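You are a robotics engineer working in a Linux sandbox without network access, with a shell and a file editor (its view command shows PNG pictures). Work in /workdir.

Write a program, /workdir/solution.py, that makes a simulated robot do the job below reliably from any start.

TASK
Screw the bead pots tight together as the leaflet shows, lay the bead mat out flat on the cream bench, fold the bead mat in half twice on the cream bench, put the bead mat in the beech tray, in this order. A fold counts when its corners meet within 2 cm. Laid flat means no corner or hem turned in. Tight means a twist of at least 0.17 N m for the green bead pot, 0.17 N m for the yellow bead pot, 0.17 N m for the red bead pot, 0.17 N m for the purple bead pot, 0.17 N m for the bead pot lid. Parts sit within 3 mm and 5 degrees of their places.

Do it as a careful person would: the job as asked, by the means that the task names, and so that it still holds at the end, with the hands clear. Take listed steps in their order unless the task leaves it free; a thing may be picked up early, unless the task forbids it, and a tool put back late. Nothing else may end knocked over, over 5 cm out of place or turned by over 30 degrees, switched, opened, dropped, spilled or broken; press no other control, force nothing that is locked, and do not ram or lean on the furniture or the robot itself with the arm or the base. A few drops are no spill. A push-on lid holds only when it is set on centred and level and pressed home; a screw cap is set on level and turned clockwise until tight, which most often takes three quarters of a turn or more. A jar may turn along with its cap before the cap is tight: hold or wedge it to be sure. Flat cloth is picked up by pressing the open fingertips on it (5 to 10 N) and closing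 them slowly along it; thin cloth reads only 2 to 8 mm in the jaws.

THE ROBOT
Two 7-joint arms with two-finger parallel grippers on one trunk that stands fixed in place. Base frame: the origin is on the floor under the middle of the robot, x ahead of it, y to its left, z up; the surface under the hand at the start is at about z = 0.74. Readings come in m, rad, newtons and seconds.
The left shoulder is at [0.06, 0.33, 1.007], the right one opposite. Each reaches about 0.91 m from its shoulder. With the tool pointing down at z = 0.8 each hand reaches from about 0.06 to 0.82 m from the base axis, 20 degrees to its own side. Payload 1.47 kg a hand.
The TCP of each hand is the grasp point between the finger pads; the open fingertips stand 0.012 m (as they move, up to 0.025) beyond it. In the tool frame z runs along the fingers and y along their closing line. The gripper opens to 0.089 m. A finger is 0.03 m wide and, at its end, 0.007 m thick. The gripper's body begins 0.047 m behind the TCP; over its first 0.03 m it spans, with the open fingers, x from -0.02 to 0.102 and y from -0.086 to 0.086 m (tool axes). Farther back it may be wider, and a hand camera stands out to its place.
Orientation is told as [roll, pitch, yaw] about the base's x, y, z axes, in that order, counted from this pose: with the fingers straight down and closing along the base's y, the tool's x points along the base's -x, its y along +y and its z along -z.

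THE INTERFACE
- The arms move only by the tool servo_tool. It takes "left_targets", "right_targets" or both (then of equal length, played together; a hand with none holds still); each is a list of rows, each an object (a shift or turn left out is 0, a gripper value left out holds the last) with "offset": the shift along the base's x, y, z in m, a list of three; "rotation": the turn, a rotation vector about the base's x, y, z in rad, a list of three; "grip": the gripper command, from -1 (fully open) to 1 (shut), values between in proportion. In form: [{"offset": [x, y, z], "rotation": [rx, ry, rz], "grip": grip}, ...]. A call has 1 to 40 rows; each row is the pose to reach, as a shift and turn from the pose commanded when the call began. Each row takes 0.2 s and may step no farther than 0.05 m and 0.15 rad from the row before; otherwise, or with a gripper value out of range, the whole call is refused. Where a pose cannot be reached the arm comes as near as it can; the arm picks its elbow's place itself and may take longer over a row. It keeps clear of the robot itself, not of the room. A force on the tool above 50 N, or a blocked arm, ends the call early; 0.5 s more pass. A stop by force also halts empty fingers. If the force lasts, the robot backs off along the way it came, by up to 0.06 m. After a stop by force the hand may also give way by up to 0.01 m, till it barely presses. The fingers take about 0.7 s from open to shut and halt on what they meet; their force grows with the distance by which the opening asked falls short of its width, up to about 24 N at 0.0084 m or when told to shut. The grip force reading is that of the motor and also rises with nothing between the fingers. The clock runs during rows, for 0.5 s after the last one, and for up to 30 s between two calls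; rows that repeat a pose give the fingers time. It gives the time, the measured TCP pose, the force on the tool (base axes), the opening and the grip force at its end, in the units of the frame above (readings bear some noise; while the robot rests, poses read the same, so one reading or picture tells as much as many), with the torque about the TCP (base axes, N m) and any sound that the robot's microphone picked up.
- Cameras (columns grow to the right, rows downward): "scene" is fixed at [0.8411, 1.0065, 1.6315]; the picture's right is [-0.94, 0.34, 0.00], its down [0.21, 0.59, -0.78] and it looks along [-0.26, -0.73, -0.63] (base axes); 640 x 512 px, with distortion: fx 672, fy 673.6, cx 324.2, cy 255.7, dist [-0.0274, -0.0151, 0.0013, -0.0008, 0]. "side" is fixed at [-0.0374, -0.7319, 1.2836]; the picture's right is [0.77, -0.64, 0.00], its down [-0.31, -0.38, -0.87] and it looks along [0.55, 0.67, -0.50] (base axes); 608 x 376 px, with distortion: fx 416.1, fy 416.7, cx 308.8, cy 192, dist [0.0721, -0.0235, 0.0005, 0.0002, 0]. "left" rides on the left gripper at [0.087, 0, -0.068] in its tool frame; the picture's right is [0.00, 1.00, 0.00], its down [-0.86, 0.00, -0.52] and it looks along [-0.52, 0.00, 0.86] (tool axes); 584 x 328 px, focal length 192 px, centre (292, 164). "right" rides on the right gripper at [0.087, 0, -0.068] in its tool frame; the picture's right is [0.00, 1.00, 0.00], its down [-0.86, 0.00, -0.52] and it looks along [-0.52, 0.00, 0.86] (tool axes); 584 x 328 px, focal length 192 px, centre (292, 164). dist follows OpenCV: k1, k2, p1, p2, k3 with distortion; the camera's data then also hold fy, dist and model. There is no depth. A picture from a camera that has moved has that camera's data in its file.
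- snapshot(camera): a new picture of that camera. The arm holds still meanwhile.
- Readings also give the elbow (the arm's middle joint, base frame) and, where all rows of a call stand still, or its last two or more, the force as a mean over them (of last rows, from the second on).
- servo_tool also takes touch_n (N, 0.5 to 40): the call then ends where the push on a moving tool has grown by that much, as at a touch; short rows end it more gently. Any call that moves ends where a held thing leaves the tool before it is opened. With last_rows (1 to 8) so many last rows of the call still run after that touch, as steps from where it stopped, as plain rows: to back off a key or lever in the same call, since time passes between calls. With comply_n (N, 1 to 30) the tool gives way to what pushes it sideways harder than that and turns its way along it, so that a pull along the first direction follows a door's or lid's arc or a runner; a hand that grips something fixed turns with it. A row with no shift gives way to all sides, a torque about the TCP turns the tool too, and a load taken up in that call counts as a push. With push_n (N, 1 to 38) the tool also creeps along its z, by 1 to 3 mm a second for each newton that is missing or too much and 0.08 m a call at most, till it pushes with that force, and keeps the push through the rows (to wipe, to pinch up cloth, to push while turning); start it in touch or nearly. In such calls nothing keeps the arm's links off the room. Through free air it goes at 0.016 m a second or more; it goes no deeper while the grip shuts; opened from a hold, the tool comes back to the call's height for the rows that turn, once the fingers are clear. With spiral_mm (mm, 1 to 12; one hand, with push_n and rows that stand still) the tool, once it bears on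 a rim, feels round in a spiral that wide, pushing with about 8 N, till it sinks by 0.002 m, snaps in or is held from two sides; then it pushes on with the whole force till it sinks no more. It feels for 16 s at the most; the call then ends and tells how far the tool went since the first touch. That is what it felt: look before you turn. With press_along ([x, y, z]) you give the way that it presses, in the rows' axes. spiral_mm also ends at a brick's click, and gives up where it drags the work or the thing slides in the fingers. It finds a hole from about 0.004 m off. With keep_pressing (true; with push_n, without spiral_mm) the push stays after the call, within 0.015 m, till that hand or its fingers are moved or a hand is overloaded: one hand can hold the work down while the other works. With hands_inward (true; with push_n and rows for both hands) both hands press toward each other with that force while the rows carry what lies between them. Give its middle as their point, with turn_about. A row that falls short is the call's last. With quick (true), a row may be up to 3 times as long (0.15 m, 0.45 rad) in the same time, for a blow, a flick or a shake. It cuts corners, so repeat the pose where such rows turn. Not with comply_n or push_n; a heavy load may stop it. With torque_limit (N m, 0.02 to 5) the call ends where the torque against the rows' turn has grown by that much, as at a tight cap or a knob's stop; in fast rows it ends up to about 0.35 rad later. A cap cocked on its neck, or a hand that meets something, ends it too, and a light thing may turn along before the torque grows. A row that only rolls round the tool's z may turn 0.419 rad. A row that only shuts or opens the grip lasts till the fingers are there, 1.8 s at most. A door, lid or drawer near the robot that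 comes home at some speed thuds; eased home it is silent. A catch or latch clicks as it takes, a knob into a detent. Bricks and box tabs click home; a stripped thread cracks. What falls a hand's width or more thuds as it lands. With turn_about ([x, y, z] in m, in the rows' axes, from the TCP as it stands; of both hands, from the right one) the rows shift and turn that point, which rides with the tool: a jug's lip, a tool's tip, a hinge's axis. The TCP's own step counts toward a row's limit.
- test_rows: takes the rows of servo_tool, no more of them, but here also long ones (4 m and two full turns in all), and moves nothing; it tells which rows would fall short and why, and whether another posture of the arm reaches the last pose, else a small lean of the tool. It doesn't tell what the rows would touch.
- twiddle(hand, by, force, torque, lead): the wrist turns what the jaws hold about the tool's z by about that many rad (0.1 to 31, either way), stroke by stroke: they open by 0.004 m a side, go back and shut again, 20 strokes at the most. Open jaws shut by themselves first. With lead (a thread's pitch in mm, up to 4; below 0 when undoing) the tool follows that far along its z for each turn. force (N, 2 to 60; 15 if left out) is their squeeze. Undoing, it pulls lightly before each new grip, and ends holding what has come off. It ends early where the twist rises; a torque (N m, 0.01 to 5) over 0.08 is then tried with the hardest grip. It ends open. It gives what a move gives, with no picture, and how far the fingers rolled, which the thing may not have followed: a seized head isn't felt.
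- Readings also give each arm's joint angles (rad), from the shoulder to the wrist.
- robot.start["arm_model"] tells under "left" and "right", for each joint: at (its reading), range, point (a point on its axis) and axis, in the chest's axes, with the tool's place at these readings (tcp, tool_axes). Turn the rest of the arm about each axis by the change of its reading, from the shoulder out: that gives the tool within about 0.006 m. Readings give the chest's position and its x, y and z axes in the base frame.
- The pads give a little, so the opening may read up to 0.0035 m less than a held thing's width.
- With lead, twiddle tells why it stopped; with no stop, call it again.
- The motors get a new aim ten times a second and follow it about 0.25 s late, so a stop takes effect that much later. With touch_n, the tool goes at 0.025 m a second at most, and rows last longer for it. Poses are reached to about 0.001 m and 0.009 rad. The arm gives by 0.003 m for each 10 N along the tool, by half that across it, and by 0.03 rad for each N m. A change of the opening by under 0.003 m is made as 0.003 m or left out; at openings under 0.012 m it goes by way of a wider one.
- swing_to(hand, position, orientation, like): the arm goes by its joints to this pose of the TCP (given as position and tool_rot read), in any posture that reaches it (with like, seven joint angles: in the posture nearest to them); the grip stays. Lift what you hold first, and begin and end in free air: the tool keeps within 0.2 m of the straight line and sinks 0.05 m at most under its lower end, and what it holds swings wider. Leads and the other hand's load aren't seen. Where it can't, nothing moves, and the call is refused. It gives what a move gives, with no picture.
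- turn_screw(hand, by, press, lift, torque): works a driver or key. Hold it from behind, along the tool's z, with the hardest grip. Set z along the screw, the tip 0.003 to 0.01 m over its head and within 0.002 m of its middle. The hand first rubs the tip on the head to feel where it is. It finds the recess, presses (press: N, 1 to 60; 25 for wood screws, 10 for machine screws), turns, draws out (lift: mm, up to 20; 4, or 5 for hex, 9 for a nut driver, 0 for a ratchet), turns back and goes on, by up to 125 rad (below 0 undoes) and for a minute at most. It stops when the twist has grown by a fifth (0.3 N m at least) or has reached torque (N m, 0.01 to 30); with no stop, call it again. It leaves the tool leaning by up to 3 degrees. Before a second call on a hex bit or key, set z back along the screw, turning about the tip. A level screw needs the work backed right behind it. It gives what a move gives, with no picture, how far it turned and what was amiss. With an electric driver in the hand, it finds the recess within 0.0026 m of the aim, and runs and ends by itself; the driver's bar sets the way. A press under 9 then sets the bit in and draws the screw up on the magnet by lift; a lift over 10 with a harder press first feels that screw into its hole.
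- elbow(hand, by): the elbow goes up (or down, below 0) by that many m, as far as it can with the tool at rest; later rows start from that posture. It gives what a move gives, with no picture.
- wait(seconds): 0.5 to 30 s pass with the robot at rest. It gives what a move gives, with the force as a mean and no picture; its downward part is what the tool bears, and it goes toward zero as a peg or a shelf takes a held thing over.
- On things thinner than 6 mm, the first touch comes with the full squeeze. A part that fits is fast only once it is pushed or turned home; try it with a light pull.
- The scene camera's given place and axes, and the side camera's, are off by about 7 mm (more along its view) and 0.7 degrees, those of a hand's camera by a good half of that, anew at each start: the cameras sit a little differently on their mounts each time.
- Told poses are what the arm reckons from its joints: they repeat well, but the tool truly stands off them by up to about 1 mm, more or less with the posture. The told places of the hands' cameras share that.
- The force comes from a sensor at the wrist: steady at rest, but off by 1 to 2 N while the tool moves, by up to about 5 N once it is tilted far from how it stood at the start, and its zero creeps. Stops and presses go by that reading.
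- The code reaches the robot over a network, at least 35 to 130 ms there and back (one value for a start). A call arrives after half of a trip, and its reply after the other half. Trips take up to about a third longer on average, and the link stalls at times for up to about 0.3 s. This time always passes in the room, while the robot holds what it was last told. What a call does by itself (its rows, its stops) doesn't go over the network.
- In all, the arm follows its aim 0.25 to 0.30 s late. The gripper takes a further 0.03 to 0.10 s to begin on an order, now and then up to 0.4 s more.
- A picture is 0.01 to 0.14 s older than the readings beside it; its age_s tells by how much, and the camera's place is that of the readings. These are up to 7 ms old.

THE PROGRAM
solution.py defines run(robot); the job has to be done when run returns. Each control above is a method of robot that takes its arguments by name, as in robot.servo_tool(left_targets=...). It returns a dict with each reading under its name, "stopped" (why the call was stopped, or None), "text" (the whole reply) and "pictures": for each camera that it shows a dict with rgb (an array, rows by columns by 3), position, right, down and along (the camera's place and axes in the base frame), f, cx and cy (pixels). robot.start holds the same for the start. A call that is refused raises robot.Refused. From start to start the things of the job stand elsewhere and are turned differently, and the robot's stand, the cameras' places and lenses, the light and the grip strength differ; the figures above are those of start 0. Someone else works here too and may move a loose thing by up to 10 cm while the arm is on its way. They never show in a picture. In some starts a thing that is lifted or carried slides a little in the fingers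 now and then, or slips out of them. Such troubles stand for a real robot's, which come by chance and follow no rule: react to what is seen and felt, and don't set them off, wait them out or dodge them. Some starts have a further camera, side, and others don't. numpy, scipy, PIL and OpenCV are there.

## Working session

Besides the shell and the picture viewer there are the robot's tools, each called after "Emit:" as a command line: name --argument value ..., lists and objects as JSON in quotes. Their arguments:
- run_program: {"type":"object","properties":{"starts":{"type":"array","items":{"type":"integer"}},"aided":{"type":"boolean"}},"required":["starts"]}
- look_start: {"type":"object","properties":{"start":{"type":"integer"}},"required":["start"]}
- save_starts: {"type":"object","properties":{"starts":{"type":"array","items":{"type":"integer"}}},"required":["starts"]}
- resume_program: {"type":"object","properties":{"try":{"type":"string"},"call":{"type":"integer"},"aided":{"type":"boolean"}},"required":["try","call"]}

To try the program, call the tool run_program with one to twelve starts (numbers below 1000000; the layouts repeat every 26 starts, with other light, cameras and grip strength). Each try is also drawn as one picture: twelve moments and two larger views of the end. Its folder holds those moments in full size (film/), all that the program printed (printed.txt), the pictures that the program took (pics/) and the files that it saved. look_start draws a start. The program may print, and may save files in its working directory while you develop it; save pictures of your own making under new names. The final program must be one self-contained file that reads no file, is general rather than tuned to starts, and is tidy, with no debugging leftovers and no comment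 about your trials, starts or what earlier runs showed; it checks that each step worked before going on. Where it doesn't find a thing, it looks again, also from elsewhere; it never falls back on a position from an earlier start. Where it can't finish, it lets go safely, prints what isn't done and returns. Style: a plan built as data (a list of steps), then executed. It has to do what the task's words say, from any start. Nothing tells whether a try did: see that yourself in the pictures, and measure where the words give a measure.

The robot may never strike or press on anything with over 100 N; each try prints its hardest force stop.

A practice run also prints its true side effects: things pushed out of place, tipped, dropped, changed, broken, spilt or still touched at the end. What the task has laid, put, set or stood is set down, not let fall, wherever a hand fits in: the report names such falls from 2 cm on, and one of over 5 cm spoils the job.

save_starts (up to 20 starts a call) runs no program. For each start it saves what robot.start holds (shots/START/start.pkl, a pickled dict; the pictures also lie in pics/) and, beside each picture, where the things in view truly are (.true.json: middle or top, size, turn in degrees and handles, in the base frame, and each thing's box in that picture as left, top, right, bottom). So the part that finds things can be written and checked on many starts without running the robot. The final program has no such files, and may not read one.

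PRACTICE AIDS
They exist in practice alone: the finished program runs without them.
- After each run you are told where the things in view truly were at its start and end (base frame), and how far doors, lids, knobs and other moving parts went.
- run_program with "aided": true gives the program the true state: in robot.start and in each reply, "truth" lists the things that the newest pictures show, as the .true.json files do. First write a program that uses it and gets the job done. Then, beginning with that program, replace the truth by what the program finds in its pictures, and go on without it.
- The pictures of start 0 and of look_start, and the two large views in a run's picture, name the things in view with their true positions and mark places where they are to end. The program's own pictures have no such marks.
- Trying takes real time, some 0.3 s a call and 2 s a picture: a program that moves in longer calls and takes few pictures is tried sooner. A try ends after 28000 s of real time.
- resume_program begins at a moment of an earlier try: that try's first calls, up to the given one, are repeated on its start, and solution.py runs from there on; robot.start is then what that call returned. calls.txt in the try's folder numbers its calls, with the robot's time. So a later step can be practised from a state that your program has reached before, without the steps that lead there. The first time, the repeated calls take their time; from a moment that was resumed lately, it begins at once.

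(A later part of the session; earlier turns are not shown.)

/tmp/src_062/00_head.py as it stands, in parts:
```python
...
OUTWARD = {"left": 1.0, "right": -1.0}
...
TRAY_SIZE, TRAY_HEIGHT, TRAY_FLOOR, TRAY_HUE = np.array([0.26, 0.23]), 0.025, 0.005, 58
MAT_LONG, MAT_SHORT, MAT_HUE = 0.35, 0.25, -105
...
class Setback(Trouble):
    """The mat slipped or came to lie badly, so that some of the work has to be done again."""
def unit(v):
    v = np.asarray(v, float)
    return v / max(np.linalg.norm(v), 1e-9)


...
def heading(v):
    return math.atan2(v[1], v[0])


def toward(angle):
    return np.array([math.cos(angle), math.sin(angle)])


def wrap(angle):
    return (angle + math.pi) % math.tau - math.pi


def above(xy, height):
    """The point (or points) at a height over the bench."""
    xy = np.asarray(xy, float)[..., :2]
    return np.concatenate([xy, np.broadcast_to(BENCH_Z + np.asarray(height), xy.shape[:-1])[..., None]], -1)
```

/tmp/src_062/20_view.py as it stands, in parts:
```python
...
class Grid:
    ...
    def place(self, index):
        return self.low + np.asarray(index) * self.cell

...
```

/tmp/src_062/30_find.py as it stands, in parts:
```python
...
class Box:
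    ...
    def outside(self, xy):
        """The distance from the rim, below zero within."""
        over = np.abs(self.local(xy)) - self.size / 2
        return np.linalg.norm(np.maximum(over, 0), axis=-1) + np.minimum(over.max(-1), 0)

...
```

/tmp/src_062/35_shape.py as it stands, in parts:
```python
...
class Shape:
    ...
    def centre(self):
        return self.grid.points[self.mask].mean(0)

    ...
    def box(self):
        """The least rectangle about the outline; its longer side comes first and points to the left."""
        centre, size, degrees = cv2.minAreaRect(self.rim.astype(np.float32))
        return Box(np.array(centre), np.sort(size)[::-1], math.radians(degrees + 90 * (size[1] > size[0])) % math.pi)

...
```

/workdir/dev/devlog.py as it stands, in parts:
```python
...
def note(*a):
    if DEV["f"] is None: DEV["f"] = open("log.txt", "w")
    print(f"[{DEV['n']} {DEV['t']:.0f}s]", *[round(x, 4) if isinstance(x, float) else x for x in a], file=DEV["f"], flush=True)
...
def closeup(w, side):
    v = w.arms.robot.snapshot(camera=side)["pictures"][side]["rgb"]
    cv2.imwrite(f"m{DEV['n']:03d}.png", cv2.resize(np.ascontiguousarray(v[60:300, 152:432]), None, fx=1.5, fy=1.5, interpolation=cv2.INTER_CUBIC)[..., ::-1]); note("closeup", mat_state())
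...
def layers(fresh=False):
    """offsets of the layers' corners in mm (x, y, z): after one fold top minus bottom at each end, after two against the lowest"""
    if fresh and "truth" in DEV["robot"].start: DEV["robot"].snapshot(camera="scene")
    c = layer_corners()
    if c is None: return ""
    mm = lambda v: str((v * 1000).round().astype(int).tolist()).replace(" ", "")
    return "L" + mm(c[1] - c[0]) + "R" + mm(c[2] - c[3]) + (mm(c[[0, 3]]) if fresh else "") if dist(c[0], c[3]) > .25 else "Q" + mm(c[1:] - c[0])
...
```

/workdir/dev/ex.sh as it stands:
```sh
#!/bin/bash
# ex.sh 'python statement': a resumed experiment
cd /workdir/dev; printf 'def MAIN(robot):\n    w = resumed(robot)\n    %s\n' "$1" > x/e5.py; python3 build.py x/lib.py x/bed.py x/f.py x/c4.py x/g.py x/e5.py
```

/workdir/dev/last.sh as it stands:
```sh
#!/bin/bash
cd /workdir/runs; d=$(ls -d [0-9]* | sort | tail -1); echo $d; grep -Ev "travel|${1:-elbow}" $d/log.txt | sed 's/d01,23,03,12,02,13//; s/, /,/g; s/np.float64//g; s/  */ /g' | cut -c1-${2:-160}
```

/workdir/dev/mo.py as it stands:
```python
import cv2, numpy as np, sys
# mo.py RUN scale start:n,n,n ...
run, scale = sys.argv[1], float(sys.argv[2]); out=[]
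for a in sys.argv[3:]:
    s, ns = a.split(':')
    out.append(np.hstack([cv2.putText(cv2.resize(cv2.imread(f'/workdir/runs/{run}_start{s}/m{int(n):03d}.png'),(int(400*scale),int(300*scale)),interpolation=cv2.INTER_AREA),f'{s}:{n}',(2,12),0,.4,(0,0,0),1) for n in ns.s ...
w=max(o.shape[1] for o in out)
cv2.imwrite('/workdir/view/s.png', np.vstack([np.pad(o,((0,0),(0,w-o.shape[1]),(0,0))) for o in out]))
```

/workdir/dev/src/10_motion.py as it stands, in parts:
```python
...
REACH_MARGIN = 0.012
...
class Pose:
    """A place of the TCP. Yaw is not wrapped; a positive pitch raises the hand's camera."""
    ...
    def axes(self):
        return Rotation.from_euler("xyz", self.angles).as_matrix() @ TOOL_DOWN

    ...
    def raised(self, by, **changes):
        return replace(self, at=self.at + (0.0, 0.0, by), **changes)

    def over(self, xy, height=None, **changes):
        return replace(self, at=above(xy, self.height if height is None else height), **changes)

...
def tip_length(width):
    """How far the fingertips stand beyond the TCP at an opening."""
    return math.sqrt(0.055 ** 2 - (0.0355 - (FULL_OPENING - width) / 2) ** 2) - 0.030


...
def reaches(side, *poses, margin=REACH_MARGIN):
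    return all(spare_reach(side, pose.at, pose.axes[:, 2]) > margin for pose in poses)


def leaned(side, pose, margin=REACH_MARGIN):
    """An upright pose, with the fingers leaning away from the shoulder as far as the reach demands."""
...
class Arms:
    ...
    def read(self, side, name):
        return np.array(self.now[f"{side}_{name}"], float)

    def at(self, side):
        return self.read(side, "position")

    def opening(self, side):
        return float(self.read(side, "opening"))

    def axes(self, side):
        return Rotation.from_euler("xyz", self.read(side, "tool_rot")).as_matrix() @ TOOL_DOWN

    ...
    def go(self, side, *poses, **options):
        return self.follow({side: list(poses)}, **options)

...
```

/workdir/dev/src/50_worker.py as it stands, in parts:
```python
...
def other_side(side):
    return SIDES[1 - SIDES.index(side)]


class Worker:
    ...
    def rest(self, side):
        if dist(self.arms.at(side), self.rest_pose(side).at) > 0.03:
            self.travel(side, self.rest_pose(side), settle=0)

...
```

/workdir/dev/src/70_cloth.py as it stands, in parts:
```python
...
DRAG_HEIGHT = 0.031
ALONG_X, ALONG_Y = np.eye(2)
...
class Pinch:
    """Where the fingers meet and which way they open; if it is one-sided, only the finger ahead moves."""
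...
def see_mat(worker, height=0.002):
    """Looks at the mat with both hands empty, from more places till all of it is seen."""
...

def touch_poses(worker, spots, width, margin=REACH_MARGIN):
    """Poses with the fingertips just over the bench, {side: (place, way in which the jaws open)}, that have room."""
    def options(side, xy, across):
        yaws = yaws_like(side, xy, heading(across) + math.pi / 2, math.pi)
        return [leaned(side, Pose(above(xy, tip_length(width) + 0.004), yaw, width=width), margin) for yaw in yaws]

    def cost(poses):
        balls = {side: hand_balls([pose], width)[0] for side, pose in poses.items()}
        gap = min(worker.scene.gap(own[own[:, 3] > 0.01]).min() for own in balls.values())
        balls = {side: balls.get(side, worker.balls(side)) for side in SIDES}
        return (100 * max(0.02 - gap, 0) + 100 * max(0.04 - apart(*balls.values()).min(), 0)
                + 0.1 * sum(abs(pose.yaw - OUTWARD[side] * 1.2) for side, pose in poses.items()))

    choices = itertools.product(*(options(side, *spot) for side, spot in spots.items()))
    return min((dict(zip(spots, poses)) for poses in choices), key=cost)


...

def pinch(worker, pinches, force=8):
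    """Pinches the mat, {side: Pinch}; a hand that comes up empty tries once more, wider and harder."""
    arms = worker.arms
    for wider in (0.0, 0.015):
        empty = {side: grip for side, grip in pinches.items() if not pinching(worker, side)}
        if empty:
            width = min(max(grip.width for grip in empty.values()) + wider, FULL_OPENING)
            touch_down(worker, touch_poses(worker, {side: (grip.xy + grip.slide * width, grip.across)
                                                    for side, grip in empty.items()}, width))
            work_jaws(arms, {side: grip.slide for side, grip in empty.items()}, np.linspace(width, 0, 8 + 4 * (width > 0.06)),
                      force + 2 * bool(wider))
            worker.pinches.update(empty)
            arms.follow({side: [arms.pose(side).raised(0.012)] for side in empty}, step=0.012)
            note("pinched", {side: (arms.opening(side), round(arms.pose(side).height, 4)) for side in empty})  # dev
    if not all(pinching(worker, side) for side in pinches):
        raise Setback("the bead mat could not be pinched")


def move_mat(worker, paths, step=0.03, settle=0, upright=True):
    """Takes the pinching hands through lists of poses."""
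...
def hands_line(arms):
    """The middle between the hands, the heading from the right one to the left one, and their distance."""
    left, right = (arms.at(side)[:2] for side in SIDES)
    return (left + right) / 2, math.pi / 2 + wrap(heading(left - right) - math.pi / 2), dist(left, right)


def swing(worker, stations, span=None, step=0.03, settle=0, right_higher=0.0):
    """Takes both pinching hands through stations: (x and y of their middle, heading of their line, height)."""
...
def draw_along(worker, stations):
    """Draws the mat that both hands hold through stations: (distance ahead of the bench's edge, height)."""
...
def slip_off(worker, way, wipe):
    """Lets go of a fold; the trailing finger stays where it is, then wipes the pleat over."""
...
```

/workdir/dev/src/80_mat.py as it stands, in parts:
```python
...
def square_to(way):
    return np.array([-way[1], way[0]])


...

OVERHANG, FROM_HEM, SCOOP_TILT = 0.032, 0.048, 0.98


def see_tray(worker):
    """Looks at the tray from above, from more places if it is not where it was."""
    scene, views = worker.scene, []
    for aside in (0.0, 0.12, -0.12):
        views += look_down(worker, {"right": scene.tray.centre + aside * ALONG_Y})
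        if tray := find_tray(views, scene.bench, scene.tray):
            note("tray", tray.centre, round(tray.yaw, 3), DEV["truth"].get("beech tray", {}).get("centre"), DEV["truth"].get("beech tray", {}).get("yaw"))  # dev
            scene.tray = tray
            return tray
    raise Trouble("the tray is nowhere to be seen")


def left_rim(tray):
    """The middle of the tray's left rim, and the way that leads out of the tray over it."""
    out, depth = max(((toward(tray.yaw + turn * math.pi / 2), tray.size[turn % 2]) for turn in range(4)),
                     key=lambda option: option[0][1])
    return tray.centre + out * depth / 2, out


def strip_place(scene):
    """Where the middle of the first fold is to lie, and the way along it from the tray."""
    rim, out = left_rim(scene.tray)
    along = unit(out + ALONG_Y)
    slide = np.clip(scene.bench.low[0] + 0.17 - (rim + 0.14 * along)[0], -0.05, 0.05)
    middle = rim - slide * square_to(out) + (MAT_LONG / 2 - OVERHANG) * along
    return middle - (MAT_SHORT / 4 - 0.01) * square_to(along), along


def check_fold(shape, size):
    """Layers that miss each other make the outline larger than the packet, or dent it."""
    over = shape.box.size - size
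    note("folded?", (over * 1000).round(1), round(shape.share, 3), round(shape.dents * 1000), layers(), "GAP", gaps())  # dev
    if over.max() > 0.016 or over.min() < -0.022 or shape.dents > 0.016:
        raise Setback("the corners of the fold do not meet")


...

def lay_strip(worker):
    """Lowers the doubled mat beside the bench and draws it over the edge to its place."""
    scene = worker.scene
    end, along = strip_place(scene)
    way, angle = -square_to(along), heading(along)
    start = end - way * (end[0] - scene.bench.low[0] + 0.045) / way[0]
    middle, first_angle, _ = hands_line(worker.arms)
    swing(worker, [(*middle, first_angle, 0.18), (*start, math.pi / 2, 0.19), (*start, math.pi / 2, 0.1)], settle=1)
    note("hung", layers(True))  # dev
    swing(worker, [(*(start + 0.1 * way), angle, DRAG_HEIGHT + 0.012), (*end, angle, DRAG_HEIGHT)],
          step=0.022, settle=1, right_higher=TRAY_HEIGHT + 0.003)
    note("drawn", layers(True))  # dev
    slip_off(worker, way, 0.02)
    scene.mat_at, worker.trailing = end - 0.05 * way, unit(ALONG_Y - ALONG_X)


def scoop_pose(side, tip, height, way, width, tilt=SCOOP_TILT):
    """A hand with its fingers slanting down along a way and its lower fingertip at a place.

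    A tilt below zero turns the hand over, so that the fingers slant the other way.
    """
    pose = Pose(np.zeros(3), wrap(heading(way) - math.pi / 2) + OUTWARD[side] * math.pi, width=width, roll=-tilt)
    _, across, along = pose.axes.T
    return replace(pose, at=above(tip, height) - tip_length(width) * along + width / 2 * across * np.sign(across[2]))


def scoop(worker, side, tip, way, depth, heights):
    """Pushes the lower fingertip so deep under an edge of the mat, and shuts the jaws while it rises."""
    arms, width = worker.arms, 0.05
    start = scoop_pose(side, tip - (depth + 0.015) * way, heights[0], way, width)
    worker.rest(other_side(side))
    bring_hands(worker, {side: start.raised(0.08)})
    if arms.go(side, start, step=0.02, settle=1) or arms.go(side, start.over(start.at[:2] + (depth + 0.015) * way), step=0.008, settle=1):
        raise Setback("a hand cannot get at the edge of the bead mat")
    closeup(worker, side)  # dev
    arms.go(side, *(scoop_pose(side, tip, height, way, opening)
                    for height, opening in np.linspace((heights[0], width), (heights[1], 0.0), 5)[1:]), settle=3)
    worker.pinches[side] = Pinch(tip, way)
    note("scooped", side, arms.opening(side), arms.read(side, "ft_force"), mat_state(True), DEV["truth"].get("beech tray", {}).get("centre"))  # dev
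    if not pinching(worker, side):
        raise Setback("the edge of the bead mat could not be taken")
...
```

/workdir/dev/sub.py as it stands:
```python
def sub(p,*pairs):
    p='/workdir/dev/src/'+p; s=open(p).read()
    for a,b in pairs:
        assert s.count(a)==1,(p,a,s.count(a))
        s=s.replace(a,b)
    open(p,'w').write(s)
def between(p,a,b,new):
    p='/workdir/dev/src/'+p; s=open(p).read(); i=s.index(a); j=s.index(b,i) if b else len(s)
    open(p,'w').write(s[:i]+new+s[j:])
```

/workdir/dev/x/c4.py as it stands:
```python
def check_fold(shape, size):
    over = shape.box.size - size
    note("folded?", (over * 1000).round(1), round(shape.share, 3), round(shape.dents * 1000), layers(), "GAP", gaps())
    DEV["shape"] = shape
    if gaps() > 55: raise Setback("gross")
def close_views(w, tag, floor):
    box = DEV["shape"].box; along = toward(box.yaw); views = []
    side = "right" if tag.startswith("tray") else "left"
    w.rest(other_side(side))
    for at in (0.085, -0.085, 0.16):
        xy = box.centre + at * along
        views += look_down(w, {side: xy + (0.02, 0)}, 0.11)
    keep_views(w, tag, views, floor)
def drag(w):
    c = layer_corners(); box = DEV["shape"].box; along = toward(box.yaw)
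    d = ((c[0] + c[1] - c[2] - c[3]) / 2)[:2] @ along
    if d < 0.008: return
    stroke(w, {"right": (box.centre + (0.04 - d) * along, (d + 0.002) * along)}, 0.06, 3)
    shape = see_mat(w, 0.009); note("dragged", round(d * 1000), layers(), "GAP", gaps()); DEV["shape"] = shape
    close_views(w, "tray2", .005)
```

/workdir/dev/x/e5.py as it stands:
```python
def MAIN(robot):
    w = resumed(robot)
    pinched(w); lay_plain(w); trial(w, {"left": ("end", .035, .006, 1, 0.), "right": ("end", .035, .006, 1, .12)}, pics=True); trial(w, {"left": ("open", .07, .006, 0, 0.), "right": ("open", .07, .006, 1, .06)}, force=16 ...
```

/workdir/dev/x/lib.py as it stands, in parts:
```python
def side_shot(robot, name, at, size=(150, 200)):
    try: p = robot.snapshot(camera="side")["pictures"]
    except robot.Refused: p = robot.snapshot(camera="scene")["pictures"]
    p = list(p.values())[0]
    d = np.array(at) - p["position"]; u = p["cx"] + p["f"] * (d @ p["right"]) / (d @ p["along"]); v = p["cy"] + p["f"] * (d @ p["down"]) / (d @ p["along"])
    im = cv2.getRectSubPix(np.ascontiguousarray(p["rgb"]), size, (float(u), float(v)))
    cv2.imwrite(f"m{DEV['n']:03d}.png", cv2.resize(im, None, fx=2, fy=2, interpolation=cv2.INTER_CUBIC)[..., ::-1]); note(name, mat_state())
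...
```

View /workdir/view/s.png

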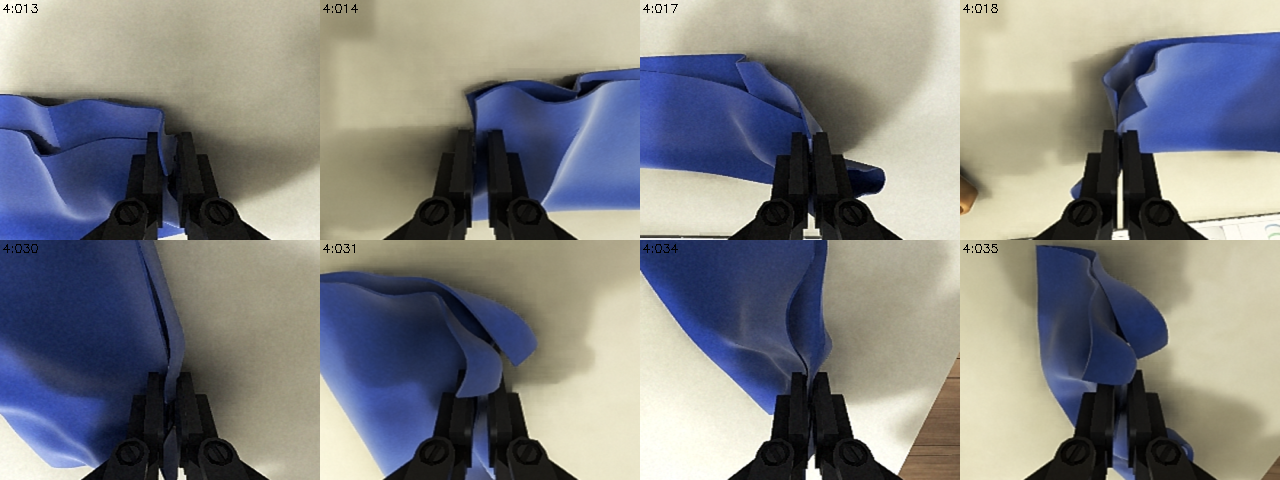

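```bash
cd /workdir/dev; cp -r src /tmp/src_067; cat src/40_scene.py | sed -n 1,124p
```

```text
# ---------------------------------------------------------------- room to move

# Balls that cover a hand, in tool axes: x, y, z, radius, and the share of the opening that adds to y.
HAND_BALLS = np.array(
    [(x, sign * y, z, radius, sign * 0.5) for sign in (1, -1) for x, y, z, radius in (
        (0.009, 0.005, 0.016, 0.006), (-0.009, 0.005, 0.016, 0.006), (0.008, 0.007, 0.002, 0.009),
        (-0.008, 0.007, 0.002, 0.009), (0.0, 0.014, -0.022, 0.018), (0.0, 0.026, -0.048, 0.020))]
    + [(x, y, -0.072, 0.026, 0.0) for x in (0.04, 0.078) for y in (-0.02, 0.02)]
    + [(0.0, y, -0.075, 0.028, 0.0) for y in (-0.04, 0.0, 0.04)]
    + [(-0.032, y, -0.098, 0.024, 0.0) for y in (-0.015, 0.015)]
    + [(0.0, 0.0, z, 0.047, 0.0) for z in (-0.135, -0.17, -0.21, -0.25)])
MARGIN = 0.014
MAT_HEIGHT = 0.065


def hand_balls(poses, width, hang=0.0):
    """Balls (x, y, z, radius) that cover a hand at each pose, with a round load that hangs so far under it."""
    at = np.array([pose.at for pose in poses])[:, None]
    axes = Rotation.from_euler("xyz", [pose.angles for pose in poses]).as_matrix() @ TOOL_DOWN
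    centres = at + (HAND_BALLS[:, :3] + np.outer(HAND_BALLS[:, 4], (0, width, 0))) @ axes.transpose(0, 2, 1)
    radii = HAND_BALLS[:, 3]
    if hang:
        rims = np.array([(*(POT_RADIUS * toward(angle)), -depth) for angle in np.arange(10) * math.tau / 10
                         for depth in np.arange(hang, 0.0, -0.03)])
        centres, radii = np.concatenate([centres, at + rims], 1), np.concatenate([radii, np.full(len(rims), 0.001)])
    return np.concatenate([centres, np.broadcast_to(radii[:, None], (*centres.shape[:2], 1))], -1)


def apart(balls, others):
    """The gap between each ball of one set and each of another."""
    return np.linalg.norm(balls[..., None, :3] - others[:, :3], axis=-1) - balls[..., 3:] - others[:, 3]


def prism_gap(aside, over):
    """The distance from an upright solid, given that from its side and that from its top."""
    return np.hypot(np.maximum(aside, 0), np.maximum(over, 0)) + np.minimum(np.maximum(aside, over), 0)


class Scene:
    """What is known of the things on the bench. The tower is listed under its lowest part."""

    def __init__(self, bench, leaflet, tray):
        self.bench, self.leaflet, self.tray = bench, leaflet, tray
        self.grid = Grid(bench.low, bench.high, 0.005)
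        self.from_mat = np.ones(self.grid.points.shape[:2])
        self.mat_at = bench.centre - (0.1, 0.0)
        self.places = {}
        self.stack = [BLUE]

    def note_mat(self, covered):
        if covered.any():
            self.from_mat = ndimage.distance_transform_edt(~covered) * self.grid.cell
            self.mat_at = self.grid.points[covered].mean(0)

    def stack_of(self, part):
        return self.stack if part is BLUE else [part]

    def top_of(self, part):
        """The topmost part of what stands in this part's place, and the height of its foot."""
        return levels(self.stack_of(part))[0]

    def height(self, part):
        top, foot = self.top_of(part)
        return foot + top.height

    def gap(self, balls, ignore=None):
        """Each ball's distance from the nearest hard thing."""
        xy, height = balls[..., :2], balls[..., 2] - BENCH_Z
        depth, across = np.moveaxis(self.leaflet.local(xy), -1, 0)
        face = 0.86 * (0.6 * height - depth - LEAFLET_DEPTH / 2)
        gaps = [prism_gap(prism_gap(np.abs(across) - LEAFLET_WIDTH / 2, face), height - LEAFLET_HEIGHT),
                prism_gap(self.tray.outside(xy), height - TRAY_HEIGHT)]
        gaps += [prism_gap(np.linalg.norm(xy - place, axis=-1) - POT_RADIUS, height - self.height(part))
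                 for part, place in self.places.items() if part is not ignore]
        return np.min(gaps, axis=0) - balls[..., 3]

    def mat_gap(self, balls):
        aside = self.grid.value(self.from_mat, np.clip(balls[..., :2], self.grid.low, self.grid.points[-1, -1]))
        return prism_gap(aside, balls[..., 2] - BENCH_Z - MAT_HEIGHT) - balls[..., 3]

    def room(self, xy, ignore=None):
        """How far a place is from other things and from the bench's edge."""
        low = np.concatenate([above(xy, 0.0), np.zeros((*xy.shape[:-1], 1))], -1)
        return np.min([self.gap(low, ignore), self.mat_gap(low), -self.bench.outside(xy)], axis=0)


def ways(start, goal):
    """Lists of poses that lead from one pose to another: straight, or level by way of one point."""
    yield [goal]
    rings = [end.at[:2] + radius * toward(angle) for end, radius in ((goal, 0.11), (goal, 0.17), (start, 0.13))
             for angle in np.arange(10) * math.tau / 10]
    for level in (0.0, 0.035, 0.065, 0.11, 0.17, 0.23):
        level += min(start.height, goal.height)
        first, second = max(level, start.height), max(level, goal.height)
        for via in (start.at[:2], goal.at[:2], *rings):
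            for turned in (goal, start):
                yield [start.over(start.at, first), turned.over(via, first), turned.over(via, second),
                       goal.over(goal.at, second), goal]


def way_cost(start, way, loaded):
    """Its length; with a load, the stretches count more the higher they run."""
    return sum((dist(a.at, b.at) + 0.03 * dist(a.angles, b.angles)) * (1 + loaded * 12 * (a.height + b.height))
               for a, b in zip([start, *way], way))


def route(scene, side, start, goal, width, hang, other):
    """The cheapest way that keeps clear of the things and of the balls of the other hand, or None."""
    def gaps(poses):
        balls = hand_balls(poses, width, hang)
        return np.stack([scene.gap(balls).min(1), scene.mat_gap(balls).min(1), apart(balls, other).min((1, 2)) - 0.02])

    ends = gaps([start, goal])
    for way in sorted(ways(start, goal), key=lambda way: way_cost(start, way, bool(hang))):
        if not all(pose.at[0] > 0.2 and reaches(side, pose) for pose in way[1:-1]):
            continue
        poses = [pose for a, b in zip([start, *way], way) for pose in a.blend(b, a.steps_to(b, 0.015, 0.2))]
        away = np.array([[dist(pose.at, end.at) for pose in poses] for end in (start, goal)])
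        needed = np.minimum(MARGIN, (ends[:, :, None] + 0.15 * np.maximum(away - 0.04, 0)).min(1) - 0.002)
        if (gaps(poses) >= needed).all():
            return way
    return None
```

```bash
cd /workdir/dev; grep -n -A8 "def mat_line" src/*.py; cat src/60_pots.py | sed -n 1,361p
```

```text
src/60_pots.py:357:def mat_line(scene):
src/60_pots.py-358-    """The y about which the mat is laid out: as near straight ahead as the tray allows."""
src/60_pots.py-359-    return max(0.0, scene.tray.corners[:, 1].max() + 0.23)
src/60_pots.py-360-
src/60_pots.py-361-
# ---------------------------------------------------------------- the bead pots

NECK, POT_WEIGHT = 0.003, 0.56
SEATING_TWIST, TIGHT_TWIST = 0.07, 0.33
LID_DEPTH, POT_DEPTH, TOWER_DEPTH, TOWER_LIFT = 0.010, 0.023, 0.030, 0.05
HOLDER = Pose(above((0.0, 0.0), TOWER_LIFT + 0.006), math.radians(-100), math.radians(78), FULL_OPENING)


def grip_depth(scene, part):
    """How far down from its top the fingertips hold a part, or the tower."""
    return LID_DEPTH if part is LID else TOWER_DEPTH if scene.top_of(part)[0] is LID else POT_DEPTH


def hang_of(scene, part, pitch=0.0):
    """How far under the TCP the foot of a held part, or of the tower, is."""
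    tips = tip_length(2 * POT_RADIUS) * math.cos(pitch) + 0.015 * abs(math.sin(pitch))
    return scene.height(part) - grip_depth(scene, part) + tips


def grasps(worker, part, sides, pitches=(0.0,), liked=None):
    """The grasps that have room around a part, as (cost, side, pose), the best first."""
    scene, found = worker.scene, []
    xy = scene.places[part]
    for side in sides:
        low, high = yaw_range(side, xy)
        poses = [Pose(above(xy, hang_of(scene, part, pitch)), yaw, pitch, width)
                 for pitch in pitches for width in (0.074, 0.062) for yaw in np.linspace(low, high, 23)]
        for pose in poses:
            if reaches(side, pose, pose.raised(0.06)):
                balls = hand_balls([pose, pose.raised(0.03), pose.raised(0.06)], pose.width)
                gap, mat_gap = scene.gap(balls, part).min(), scene.mat_gap(balls).min()
                sight_line = np.array([*above(xy - 0.045 * toward(pose.yaw), 0.02), 0.015])
                hidden = min(scene.gap(sight_line, part), scene.mat_gap(sight_line[None])[0]) < 0
                turn = abs(pose.yaw - (liked(side) if liked else worker.arms.pose(side).yaw))
                cost = (200 * max(0.02 - gap, 0) + 120 * max(0.015 - mat_gap, 0) + 0.3 * turn + 2 * abs(pose.pitch)
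                        + (pose.width < 0.07) + 2 * hidden + 2 * dist(SHOULDER[side][:2], xy))
                found += [(cost, side, pose)] * bool(gap > 0.005)
    return sorted(found, key=lambda grasp: grasp[0])


def pick(worker, part, choices):
    """Takes a part or the tower by the best of choices(); returns the hand, or None if there is no choice."""
    arms, scene = worker.arms, worker.scene
    for _ in range(8):
        if part not in scene.places:
            worker.search(part)
        if not (found := choices()):
            return None
        _, side, pose = found[0]
        worker.rest(other_side(side))
        worker.travel(side, pose.raised(0.06))
        xy = worker.locate(side, part)
        note("hover", part.name, side, round(pose.yaw, 2), pose.pitch, pose.width, xy, off(part, xy))  # dev
        if xy is None:
            worker.search(part)
            continue
        pose = pose.over(xy)
        if dist(xy, arms.at(side)[:2]) > 0.015 or scene.gap(hand_balls([pose], pose.width), part).min() < 0.003:
            continue
        arms.go(side, pose.raised(grip_depth(scene, part) + 0.008), settle=1)
        xy = None if arms.go(side, pose, step=0.01, touch_n=8) else worker.locate(side, part, close=True)
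        note("down", xy, off(part, xy), arms.now["stopped"])  # dev
        if xy is not None and dist(xy, pose.at[:2]) < 0.007:
            arms.go_exactly(side, pose.over(xy))
            if abs(arms.grip(side, 0.0) - 2 * POT_RADIUS) < 0.004:
                worker.hang[side] = arms.pose(side).height
                worker.moved(part)
                return side
            arms.grip(side, pose.width)
        arms.go(side, arms.pose(side).raised(0.06))
    raise Trouble(f"the {part.name} could not be taken")


def holds(worker, side):
    return worker.hang[side] > 0 and worker.arms.opening(side) > 2 * POT_RADIUS - 0.005


def let_go(worker, side, width=0.07):
    arms = worker.arms
    arms.ease(side)
    arms.grip(side, width)
    worker.hang[side] = 0.0
    arms.go(side, arms.pose(side).raised(0.055))


def carry(worker, side, part, goal):
    """Carries what a hand holds to a pose; if it is lost on the way, its likely place is noted."""
    arms = worker.arms
    stopped = worker.travel(side, goal)
    if holds(worker, side):
        return not stopped
    note("lost", part.name, arms.at(side), stopped)  # dev
    worker.hang[side] = 0.0
    worker.moved(part, arms.at(side))
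    arms.go(side, arms.pose(side).raised(0.05, width=FULL_OPENING))
    worker.search(part)
    return False


def put_down(worker, side, part, xy):
    """Sets what a hand holds on the bench; returns whether it got there."""
    arms = worker.arms
    pose, hang = arms.pose(side), worker.hang[side]
    low, high = yaw_range(side, xy)
    poses = [pose.over(xy, hang + 0.012, yaw=yaw) for yaw in np.linspace(low, high, 23)]
    gaps = worker.scene.gap(hand_balls([pose.raised(-0.012) for pose in poses], 0.07)).min(1)
    costs = [200 * max(0.025 - gap, 0) + 0.3 * abs(goal.yaw - pose.yaw) + 99 * (not reaches(side, goal))
             for goal, gap in zip(poses, gaps)]
    if not carry(worker, side, part, poses[np.argmin(costs)]) and not holds(worker, side):
        return False
    arms.go(side, arms.pose(side).raised(-0.024), step=0.004, touch_n=3)
    worker.moved(part, arms.at(side))
    let_go(worker, side)
    return dist(worker.scene.places[part], xy) < 0.02


def upright_reach(side, xy, margin=0.025):
    """Whether a hand reaches a place (or places) with its fingers down, from the bench to over the tower."""
    return np.minimum(*(spare_reach(side, above(xy, height)) for height in (0.03, 0.22))) > margin


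def hands_for(xy):
    return [side for side in SIDES if upright_reach(side, xy, REACH_MARGIN)]


def free_place(scene, part, side, site, near):
    """A place with room, in the reach of this hand and of one that reaches the tower's site."""
    points = scene.grid.points
    served = np.any([upright_reach(hand, points) for hand in hands_for(site)], axis=0)
    away = np.linalg.norm(points - site, axis=-1)
    score = (np.minimum(scene.room(points, part), 0.06) + np.minimum(away, 0.14)
             - 0.05 * np.linalg.norm(points - near, axis=-1) - ~(served & upright_reach(side, points)))
    return scene.grid.best(score)[0]


def shift(worker, part, site):
    """Moves a part that is hard to get at, or in the way, to an open place."""
    side = pick(worker, part, lambda: grasps(worker, part, SIDES, (0.0, 0.35, -0.35, 0.6, 0.8, 1.0)))
    if side is None:
        raise Trouble(f"no hand can get at the {part.name}")
    put_down(worker, side, part, free_place(worker.scene, part, side, site, worker.arms.at(side)[:2]))


def choose_site(scene):
    """Where the tower is built: with room for the turning hand, and in reach along with the parts."""
    points, blue = scene.grid.points, scene.places[BLUE]
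    reach = {side: upright_reach(side, points, 0.035) for side in SIDES}
    fixed = np.min([scene.leaflet.outside(points) - 0.10, scene.tray.outside(points) - 0.05, scene.from_mat - 0.06,
                    -scene.bench.outside(points) - 0.07, points[..., 0] - 0.32], axis=0)
    cost = 100 * np.maximum(-fixed, 0) + 50 * ~reach["left"] + 0.6 * (np.linalg.norm(points - blue, axis=-1) > 0.004)
    for part, xy in scene.places.items():
        away = np.linalg.norm(points - xy, axis=-1)
        served = np.any([reach[side] & (spare_reach(side, above(xy, 0.03)) > 0.02) for side in SIDES], axis=0)
        cost += 1.2 * ~served + 0.3 * away
        if part is not BLUE:
            cost += 1.5 * (away < room_needed(part)) + 8 * np.maximum(0.14 - away, 0)
    return scene.grid.best(-cost)[0]


def room_needed(part):
    """How far from the tower a part must stand to be fetched when its turn comes."""
    return (0.0, 0.075, 0.085, 0.10, 0.105, 0.105)[TOWER.index(part)]


def stand_base(worker):
    """Clears a site for the tower and stands the lowest pot on it."""
    scene = worker.scene
    site = choose_site(scene)
    note("site", site, {p.name[:3]: round(dist(xy, site), 3) for p, xy in scene.places.items()})  # dev
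    for _ in range(12):
        near = [part for part in TOWER[1:] if dist(scene.places[part], site) < room_needed(part) - 0.005]
        if near:
            shift(worker, near[0], site)
        elif dist(scene.places[BLUE], site) < 0.012:
            return
        elif side := pick(worker, BLUE, lambda: grasps(worker, BLUE, hands_for(site))):
            put_down(worker, side, BLUE, site)
        else:
            shift(worker, BLUE, site)
    raise Trouble("no site could be cleared for the tower")


def screwing_yaw(side, xy):
    """The yaw from which a hand can turn farthest clockwise."""
    return yaw_range(side, xy)[1] - 0.1


def line_up(worker, side, part):
    """Brings the held part exactly over the tower; returns whether it did."""
    arms, scene = worker.arms, worker.scene
    hang = worker.hang[side]
    for _ in range(6):
        xy = scene.places[BLUE]
        if side not in hands_for(xy):
            return False
        over = Pose(above(xy, scene.height(BLUE) + hang + 0.016), screwing_yaw(side, xy))
        if dist(arms.at(side), over.at) > 0.012 and not carry(worker, side, part, over):
            return False
        xy = worker.locate(side, BLUE, close=True)
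        held, contrast = Outline(worker.look(side), [part], arms.at(side)[:2], arms.pose(side).height - hang).fit(0.006)
        note("line up", xy, off(BLUE, xy), "held", (held - arms.at(side)[:2]) * 1000, off(part, held), contrast)  # dev
        slid = (held - arms.at(side)[:2]) @ toward(over.yaw)
        if xy is None or contrast < 0.12 or abs(slid) > 0.003 or not holds(worker, side):
            return False
        if dist(xy, held) < 0.012:
            arms.go_exactly(side, over.over(xy - slid * toward(over.yaw)).raised(-0.009))
            return True
    return False


def turn_on(worker, side):
    """Sets the held part on the tower's neck and turns it till it is seated; returns whether it went in."""
    arms, scene = worker.arms, worker.scene
    foot = scene.top_of(BLUE)[1]
    hang, start, alone = worker.hang[side], arms.pose(side), arms.weigh(side)
    arms.go(side, start.raised(-0.018), step=0.003, touch_n=3)
    arms.rows(side, [{}] * 4, push_n=10)
    first = arms.pose(side).height
    note("set on", round(first - hang - foot, 4), arms.read(side, "ft_force"), state())  # dev
    if not holds(worker, side) or abs(first - hang - foot - POT_PITCH - NECK) > 0.005:
        return False
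    arms.roll({side: -4.5}, push_n=10)
    note("turned", round(first - arms.pose(side).height, 4), arms.read(side, "ft_force"), arms.read(side, "ft_torque"), state())  # dev
    for _ in range(3):
        arms.ease(side)
        arms.grip(side, 0.062)
        arms.roll({side: 2.8})
        arms.go_exactly(side, arms.pose(side).over(start.at, first - 0.001, pitch=0.0, roll=0.0))
        arms.grip(side, 0.0)
        arms.rows(side, [{}] * 3, push_n=12)
        stopped = arms.roll({side: -2.8}, step=0.3, push_n=12, torque_limit=SEATING_TWIST)
        note("turned", round(first - arms.pose(side).height, 4), arms.read(side, "ft_force"), arms.read(side, "ft_torque"), round(arms.pose(side).yaw - start.yaw, 2), stopped, state())  # dev
        if stopped:
            break
    seated = arms.pose(side).over(arms.at(side), first - NECK)
    arms.go(side, seated.raised(0.007), step=0.004)
    gain = arms.weigh(side) - alone
    note("weigh", gain, gain / len(scene.stack))  # dev
    if gain < 0.5 * POT_WEIGHT * len(scene.stack):
        return False
    arms.go(side, seated.raised(-0.004), step=0.003, touch_n=2)
    return True


def screw_on(worker, part):
    """Fetches a part and screws it on top of the tower."""
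    arms, scene = worker.arms, worker.scene
    for _ in range(6):
        side = pick(worker, part, lambda: grasps(worker, part, hands_for(scene.places[BLUE]),
                                                 liked=lambda hand: screwing_yaw(hand, scene.places[BLUE])))
        if side is None:
            shift(worker, part, scene.places[BLUE])
        elif line_up(worker, side, part) and turn_on(worker, side):
            scene.stack.append(part)
            worker.moved(BLUE, arms.at(side))
            let_go(worker, side)
            return
        elif holds(worker, side):
            arms.go(side, arms.pose(side).raised(0.012))
            put_down(worker, side, part, free_place(scene, part, side, scene.places[BLUE], scene.places[BLUE]))
            worker.search(BLUE)
    raise Trouble(f"the {part.name} would not go on")


def holder_poses(xy):
    """Where the right hand waits beside the tower, and where it holds the lowest pot."""
    back = toward(HOLDER.yaw)
    return [HOLDER.over(xy + back * distance) for distance in (0.085, 0.011)]


def tightening_place(scene, near):
    grid = Grid(scene.bench.low + 0.07, scene.bench.high - 0.07, 0.02)
    places = grid.points.reshape(-1, 2)
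    places = places[(spare_reach("left", above(places, 0.22)) > 0.03) & (places[:, 0] > 0.34) & (places[:, 1] < 0.42)]

    def cost(xy):
        poses = holder_poses(xy)
        balls = np.concatenate([hand_balls(poses, FULL_OPENING).reshape(-1, 4), [(*above(xy, 0.02), 0.04)],
                                [(*above(xy, 0.2), 0.11)]])
        gap = min(scene.gap(balls, BLUE).min(), scene.mat_gap(balls).min())
        return (100 * max(0.02 - gap, 0) + 9 * (not reaches("right", *poses)) + dist(xy, near)
                + 2 * dist(xy, (0.47, 0.02)))

    return min(places, key=cost)


def tighten(worker):
    """One hand holds the lowest pot while the other twists the lid, which tightens every joint between them."""
    arms, scene = worker.arms, worker.scene
    for _ in range(5):
        if "left" not in hands_for(scene.places[BLUE]):
            shift(worker, BLUE, np.array([0.45, 0.1]))
        place = tightening_place(scene, scene.places[BLUE])
        square = yaws_like("left", place, HOLDER.yaw)[-1]
        if not pick(worker, BLUE, lambda: grasps(worker, BLUE, ["left"], liked=lambda hand: square + 0.9)):
            continue
        standing = Pose(above(place, worker.hang["left"]), square + 0.9)
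        waiting, holding = holder_poses(place)
        if carry(worker, "left", BLUE, standing.raised(0.008)):
            arms.go("left", standing.raised(-0.012), step=0.004, touch_n=3)
            worker.travel("right", waiting.raised(0.1))
            arms.go("right", waiting, step=0.025)
            arms.go("left", standing.over(place, arms.pose("left").height + TOWER_LIFT), step=0.012, settle=1)
            tight = holds(worker, "left") and twist_held(worker, holding, standing.raised(TOWER_LIFT), square - 0.8)
            arms.go("right", waiting, step=0.02)
            if holds(worker, "left"):
                arms.go("left", standing.raised(0.012), step=0.012)
            worker.rest("right")
            if holds(worker, "left"):
                put_down(worker, "left", BLUE, parking_place(scene) if tight else place)
            else:
                worker.hang["left"] = 0.0
                worker.search(BLUE)
            if tight:
                return
    raise Trouble("the tower could not be tightened")


def regrip(arms, side, pose):
    arms.grip(side, 0.062)
    arms.roll({side: pose.yaw - arms.pose(side).yaw})
    arms.go_exactly(side, pose)
    arms.grip(side, 0.0)


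def twist_held(worker, holding, lifted, last_yaw):
    """Shuts the right hand on the lifted tower and twists the lid with the left; returns whether it is tight."""
    arms, twist = worker.arms, 0.0
    if arms.go("right", holding, step=0.015, settle=1, touch_n=10):
        return False
    slack = arms.read("left", "ft_torque")[2]
    if abs(arms.grip("right", 0.0) - 2 * POT_RADIUS) < 0.004:
        note("holding", arms.read("left", "ft_force"), arms.read("right", "ft_force"), slack, arms.read("right", "elbow"), state())  # dev
        for turn in range(30):
            if turn == 0 or arms.pose("left").yaw < last_yaw:
                regrip(arms, "left", lifted.raised(TOWER_DEPTH - LID_DEPTH))
            arms.roll({"left": -0.3 if twist < 0.25 else -0.15}, step=0.075, settle=1)
            twist = arms.read("left", "ft_torque")[2] - slack
            note("twist", round(twist, 3), round(arms.pose("left").yaw - last_yaw, 2), arms.read("right", "ft_torque"), state())  # dev
            if twist > TIGHT_TWIST or any(abs(arms.opening(side) - 2 * POT_RADIUS) > 0.004 for side in SIDES):
                break
        regrip(arms, "left", lifted)
    arms.grip("right", FULL_OPENING)
    return twist > TIGHT_TWIST


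def parking_place(scene):
    """Where the finished tower is farthest from the work on the mat."""
    points, near, line = scene.grid.points, scene.bench.low[0], mat_line(scene)
    work = [Box(np.array([near + 0.18, line - 0.2]), np.array([0.40, 0.84])),
            Box(np.array([near + 0.1, line + 0.2]), np.array([0.26, 0.44]))]
    score = (np.min([np.minimum(box.outside(points), 0.22) for box in work] + [scene.from_mat], axis=0)
             + 3 * np.minimum(scene.room(points, BLUE), 0.06) - ~upright_reach("left", points))
    return scene.grid.best(score)[0]


def mat_line(scene):
    """The y about which the mat is laid out: as near straight ahead as the tray allows."""
    return max(0.0, scene.tray.corners[:, 1].max() + 0.23)
```

```bash
cd /workdir/dev; cat > /tmp/e.py <<'E'
from sub import *
sub('70_cloth.py',
 ('''def touch_poses(worker, spots, width, margin=REACH_MARGIN):''', '''def touch_poses(worker, spots, width, margin=REACH_MARGIN, turn=1.2):'''),
 ('''abs(pose.yaw - OUTWARD[side] * 1.2)''', '''abs(pose.yaw - OUTWARD[side] * turn)'''),
 ('''def pinch(worker, pinches, force=8):''', '''def pinch(worker, pinches, force=8, turn=1.2):'''),
 ('''for side, grip in empty.items()}, width))''', '''for side, grip in empty.items()}, width, turn=turn))'''))
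between('80_mat.py', 'OVERHANG, FROM_HEM, SCOOP_TILT', 'def see_tray', '''EDGE_DEPTH, FROM_HEM, SLANT = 0.044, 0.044, 0.8


''')
between('80_mat.py', 'def strip_place', 'def check_fold', '')
between('80_mat.py', 'def lay_strip', None, '''def lay_strip(worker):
    """Lowers the doubled mat beside the bench and draws it up over the edge."""
    middle, angle, _ = hands_line(worker.arms)
    swing(worker, [(*middle, angle, 0.18)])
    draw_along(worker, ((-0.045, 0.19), (-0.045, 0.1), (0.055, DRAG_HEIGHT + 0.012), (0.21, DRAG_HEIGHT)))
    note("drawn", layers(True))  # dev
    slip_off(worker, ALONG_X, 0.02)
    worker.scene.mat_at -= 0.04 * worker.trailing


def take_edge(worker, side, edge, inward):
    """One finger pins all layers down while the other, coming along the bench, turns their edge up against it."""
    worker.rest(other_side(side))
    tip = edge + EDGE_DEPTH * inward
    pinch(worker, {side: Pinch(tip, -inward, EDGE_DEPTH + 0.012, one_sided=True)}, turn=math.pi)
    closeup(worker, side)  # dev
    return tip


def slanting(side, tip, height, way, tilt):
    """A shut hand with its fingertips at a place and its fingers slanting down along a way (or, below zero, against it)."""
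    pose = Pose(np.zeros(3), wrap(heading(way) - math.pi / 2) + OUTWARD[side] * math.pi, roll=-tilt)
    return replace(pose, at=above(tip, height) - tip_length(0) * pose.axes[:, 2])


def drawn_off(pose):
    """Where a slanting hand stands once it has left the edge that it held."""
    return pose.over(pose.at[:2] - F2["off"] * unit(pose.axes[:2, 2]), pose.height + 0.037)


def slanted(side, tip, height, way, tilt):
    """A shut hand that slants as much as its reach allows, up to a tilt."""
    poses = [slanting(side, tip, height, way, less) for less in np.linspace(tilt, math.copysign(0.15, tilt), 14)]
    return next((pose for pose in poses if reaches(side, pose, drawn_off(pose))), poses[-1])


def draw_off(worker, side, width):
    """Opens a slanting hand a little and draws it off the mat."""
    arms = worker.arms
    pose = arms.pose(side)
    back = drawn_off(pose)
    arms.go(side, pose.raised(0.003, width=width / 2), pose.raised(0.005, width=width), settle=1)
    note("opened", layers(True))  # dev
    arms.go(side, back, back.raised(0.05, roll=pose.roll * 0.6), leaned(side, back.raised(0.1, roll=0.0)), step=0.02)
    worker.pinches.clear()


def fold_across(worker):
    """Takes both layers of the right end and turns them over, like a page, on to the left end."""
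    strip = see_mat(worker)
    near_left, near_right, far_right, far_left = strip.corners
    along = toward(strip.box.yaw)
    tip = take_edge(worker, "left", near_right + FROM_HEM * unit(far_right - near_right), along)
    goal = near_left + FROM_HEM * unit(far_left - near_left) - (EDGE_DEPTH + F2["extra"]) * along
    last = slanted("left", goal, 0.015, along, -SLANT).roll
    move_mat(worker, {"left": [slanting("left", tip + (goal - tip) * (1 - math.cos(math.pi * share)) / 2,
                                        0.015 + 0.105 * math.sin(math.pi * share), along, -last * share)
                               for share in np.linspace(0.1, 1, 10)]}, step=0.02, settle=1, upright=False)
    note("turned", last, worker.arms.opening("left"), layers(True))  # dev
    draw_off(worker, "left", 0.016)
    worker.scene.mat_at = goal - 0.04 * along
    check_fold(see_mat(worker), (MAT_LONG / 2, MAT_SHORT / 2))


def put_in_tray(worker):
    """Takes the packet by its fold and draws it over the tray's rim, so that its layers trail together."""
    tray = see_tray(worker)
    packet = see_mat(worker).box
    along, (_, out) = toward(packet.yaw), left_rim(tray)
    tip = take_edge(worker, "right", packet.place((-packet.size[0] / 2, 0.0)), along)
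    end = tray.centre - (MAT_LONG / 4 - EDGE_DEPTH) * out + square_to(out) * np.clip(tray.centre[0] - 0.52, 0, 0.03)
    stations = ((tip - 0.04 * along, 0.065, along, 0.5), (end + 0.17 * out, 0.065, out, SLANT),
                (end + 0.07 * out, 0.065, out, SLANT), (end + 0.02 * out, 0.04, out, SLANT), (end, 0.02, out, SLANT))
    move_mat(worker, {"right": [slanted("right", *station) for station in stations]}, step=0.018, settle=1, upright=False)
    note("laid", worker.arms.read("right", "ft_force"), layers(True))  # dev
    draw_off(worker, "right", 0.02)
    worker.scene.mat_at = tray.centre
    shape = see_mat(worker, TRAY_FLOOR + 0.004)
    note("in tray", tray.outside(shape.rim).max())  # dev
    check_fold(shape, (MAT_LONG / 2, MAT_SHORT / 2))
    if tray.outside(shape.rim).max() > 0:
        raise Setback("the bead mat hangs over the tray's rim")


F2 = dict(off=0.04, extra=0.0)
''')
E
PYTHONPATH=. python3 /tmp/e.py; ./ex.sh 'calibrated(w,"063_start4"); pinched(w); lay_strip(w); fold_across(w); put_in_tray(w)'; python3 ck.py
```

```text
undefined set()
```

Emit:
resume_program --try "063_start4" --call 226 --aided true

```text
start 4: the program ran to its end; ended at 508 s after 34 calls; force stops 0; side effects: bm mat is still touched; picture: runs/069_start4/film.png
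truly, at the start (base frame, m): blue bead pot middle [0.572, 0.007, 0.756], turned 175.0 degrees; green bead pot middle [0.719, -0.16, 0.756], turned -52.0 degrees; yellow bead pot middle [0.727, -0.063, 0.756], turned -70.0 degrees; red bead pot middle [0.604, 0.11, 0.756], turned 15.0 degrees; purple bead pot middle [0.552, -0.066, 0.756], turned 10.0 degrees; bead pot lid middle [0.767, 0.317, 0.747], turned 141.0 degrees; bead mat middle [0.5, 0.252, 0.756], its own corners [[0.497, 0.38, 0.765], [0.536, 0.26, 0.755], [0.409, 0.133, 0.781], [0.587, 0.322, 0.741]], 34% lying open; cream bench top [0.687, -0.04, 0.74], turned -90.0 degrees; beech tray top [0.586, -0.394, 0.745], turned -72.0 degrees; beech tray middle [0.586, -0.394, 0.752], turned -72.0 degrees
truly, at the end (base frame, m): blue bead pot middle [0.662, -0.624, 0.756], turned 135.0 degrees; green bead pot middle [0.602, -0.624, 0.756], turned -81.0 degrees; yellow bead pot middle [0.535, -0.623, 0.756], turned -124.0 degrees; red bead pot middle [0.633, 0.53, 0.756], turned -2.0 degrees; purple bead pot middle [0.695, 0.531, 0.756], turned -6.0 degrees; bead pot lid middle [0.569, 0.515, 0.747], turned 146.0 degrees; bead mat middle [0.551, 0.176, 0.826], its own corners [[0.497, 0.183, 0.745], [0.619, 0.203, 0.975], [0.568, 0.224, 0.825], [0.467, 0.17, 0.745]], 21% lying open; cream bench top [0.687, -0.04, 0.74], turned -90.0 degrees; beech tray top [0.586, -0.394, 0.745], turned -72.0 degrees; bead pot leaflet middle [0.881, -0.04, 0.873], turned -90.0 degrees; beech tray middle [0.586, -0.394, 0.752], turned -72.0 degrees
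<run_path>.Setback: gross
```

```bash
cd /workdir/dev; cat > pics.sh <<'E'
#!/bin/bash
# pics.sh [scale] [per row]: all m pictures of the last run
cd /workdir/runs; d=$(ls -d [0-9]* | sort | tail -1); r=${d%%_*}; s=${d##*start}; rm -f ../view/s.png
python3 ../dev/mo.py $r ${1:-0.7} $(ls $d | grep -oP '(?<=^m)\d+' | xargs -n ${2:-4} | tr ' ' , | sed "s/^/$s:/")
E
chmod +x pics.sh; ./last.sh elbow 170; ./pics.sh
```

```text
069_start4
[6 455s] laid open 0.51 top 20 [353,353,32,17,363,343] [[503,179,6],[491,-174,16],[493,-184,3],[473,168,6]]
[7 455s] drawn L[30,11,0]R[-2,10,13][[473,168,6],[493,-184,3]]
[13 465s] mat area 0.529 True open 0.53 top 16 [352,353,32,17,363,342] [[503,179,6],[490,-173,16],[493,-184,3],[473,168,6]]
[20 484s] pinched {'left': (0.0104,0.0312)}
[21 484s] closeup open 0.48 top 40 [311,329,32,39,339,300] [[502,174,6],[498,-135,40],[510,-165,18],[472,162,5]]
[23 490s] turned 0.8 0.0108 Q[[30,11,0],[12,-10,18],[7,-153,4]]
[25 491s] opened Q[[30,11,0],[11,-7,15],[7,-153,3]]
[32 507s] mat area 0.241 True open 0.21 top 251 [261,140,33,160,115,278] [[497,183,5],[619,203,235],[568,224,85],[467,170,5]]
[32 507s] folded? [15.5 24.5] 0.241 29 Q[[30,13,0],[152,33,230],[101,54,80]] GAP 278
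[32 507s] ~~~~~~~~~~~^^^
 File "solution.py",line 2103,in fold_across
 check_fold(see_mat(worker),(MAT_LONG / 2,MAT_SHORT / 2))
 ~~~~~~~~~~^^^^^^^^^^^^^^^^^^^^^^^^^^^^^^^^^^^^^^^^^^^^^^^^
 File "solution.py",line 2376,in check_fold
 if gaps() > 55: raise Setback("gross")
 ^^^^^^^^^^^^^^^^^^^^^^
<run_path>.Setback: gross

[34 507s] END B[662,-624,16]/0 top[0,0]/0 open 0.21 top 251 [261,140,33,160,115,278] [[497,183,5],[619,203,235],[568,224,85],[467,170,5]] GAP 278 cpu 7.3389
```

View /workdir/view/s.png

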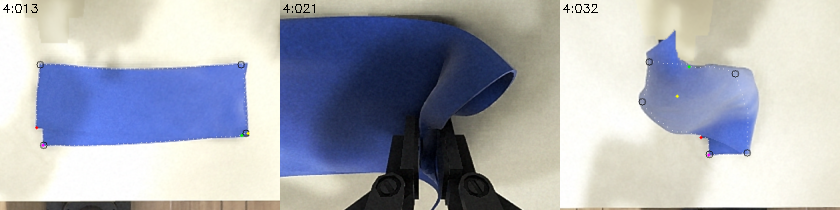

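```bash
cd /workdir/dev; ./ex.sh 'pinched(w); lay_plain(w)
    for wd, r in ((.056, .08), (.04, .1), (.068, .07)): trial(w, {s: ("end", .044, .012, 1, r) for s in SIDES}, width=wd, pics=True, lift=.1); wd < .06 and relay(w)'; sed -i 's/        if pics: closeup(w, s)\n    a.follow({s: \[hs/XX/' x/g.py
```

```text
(no output)
```

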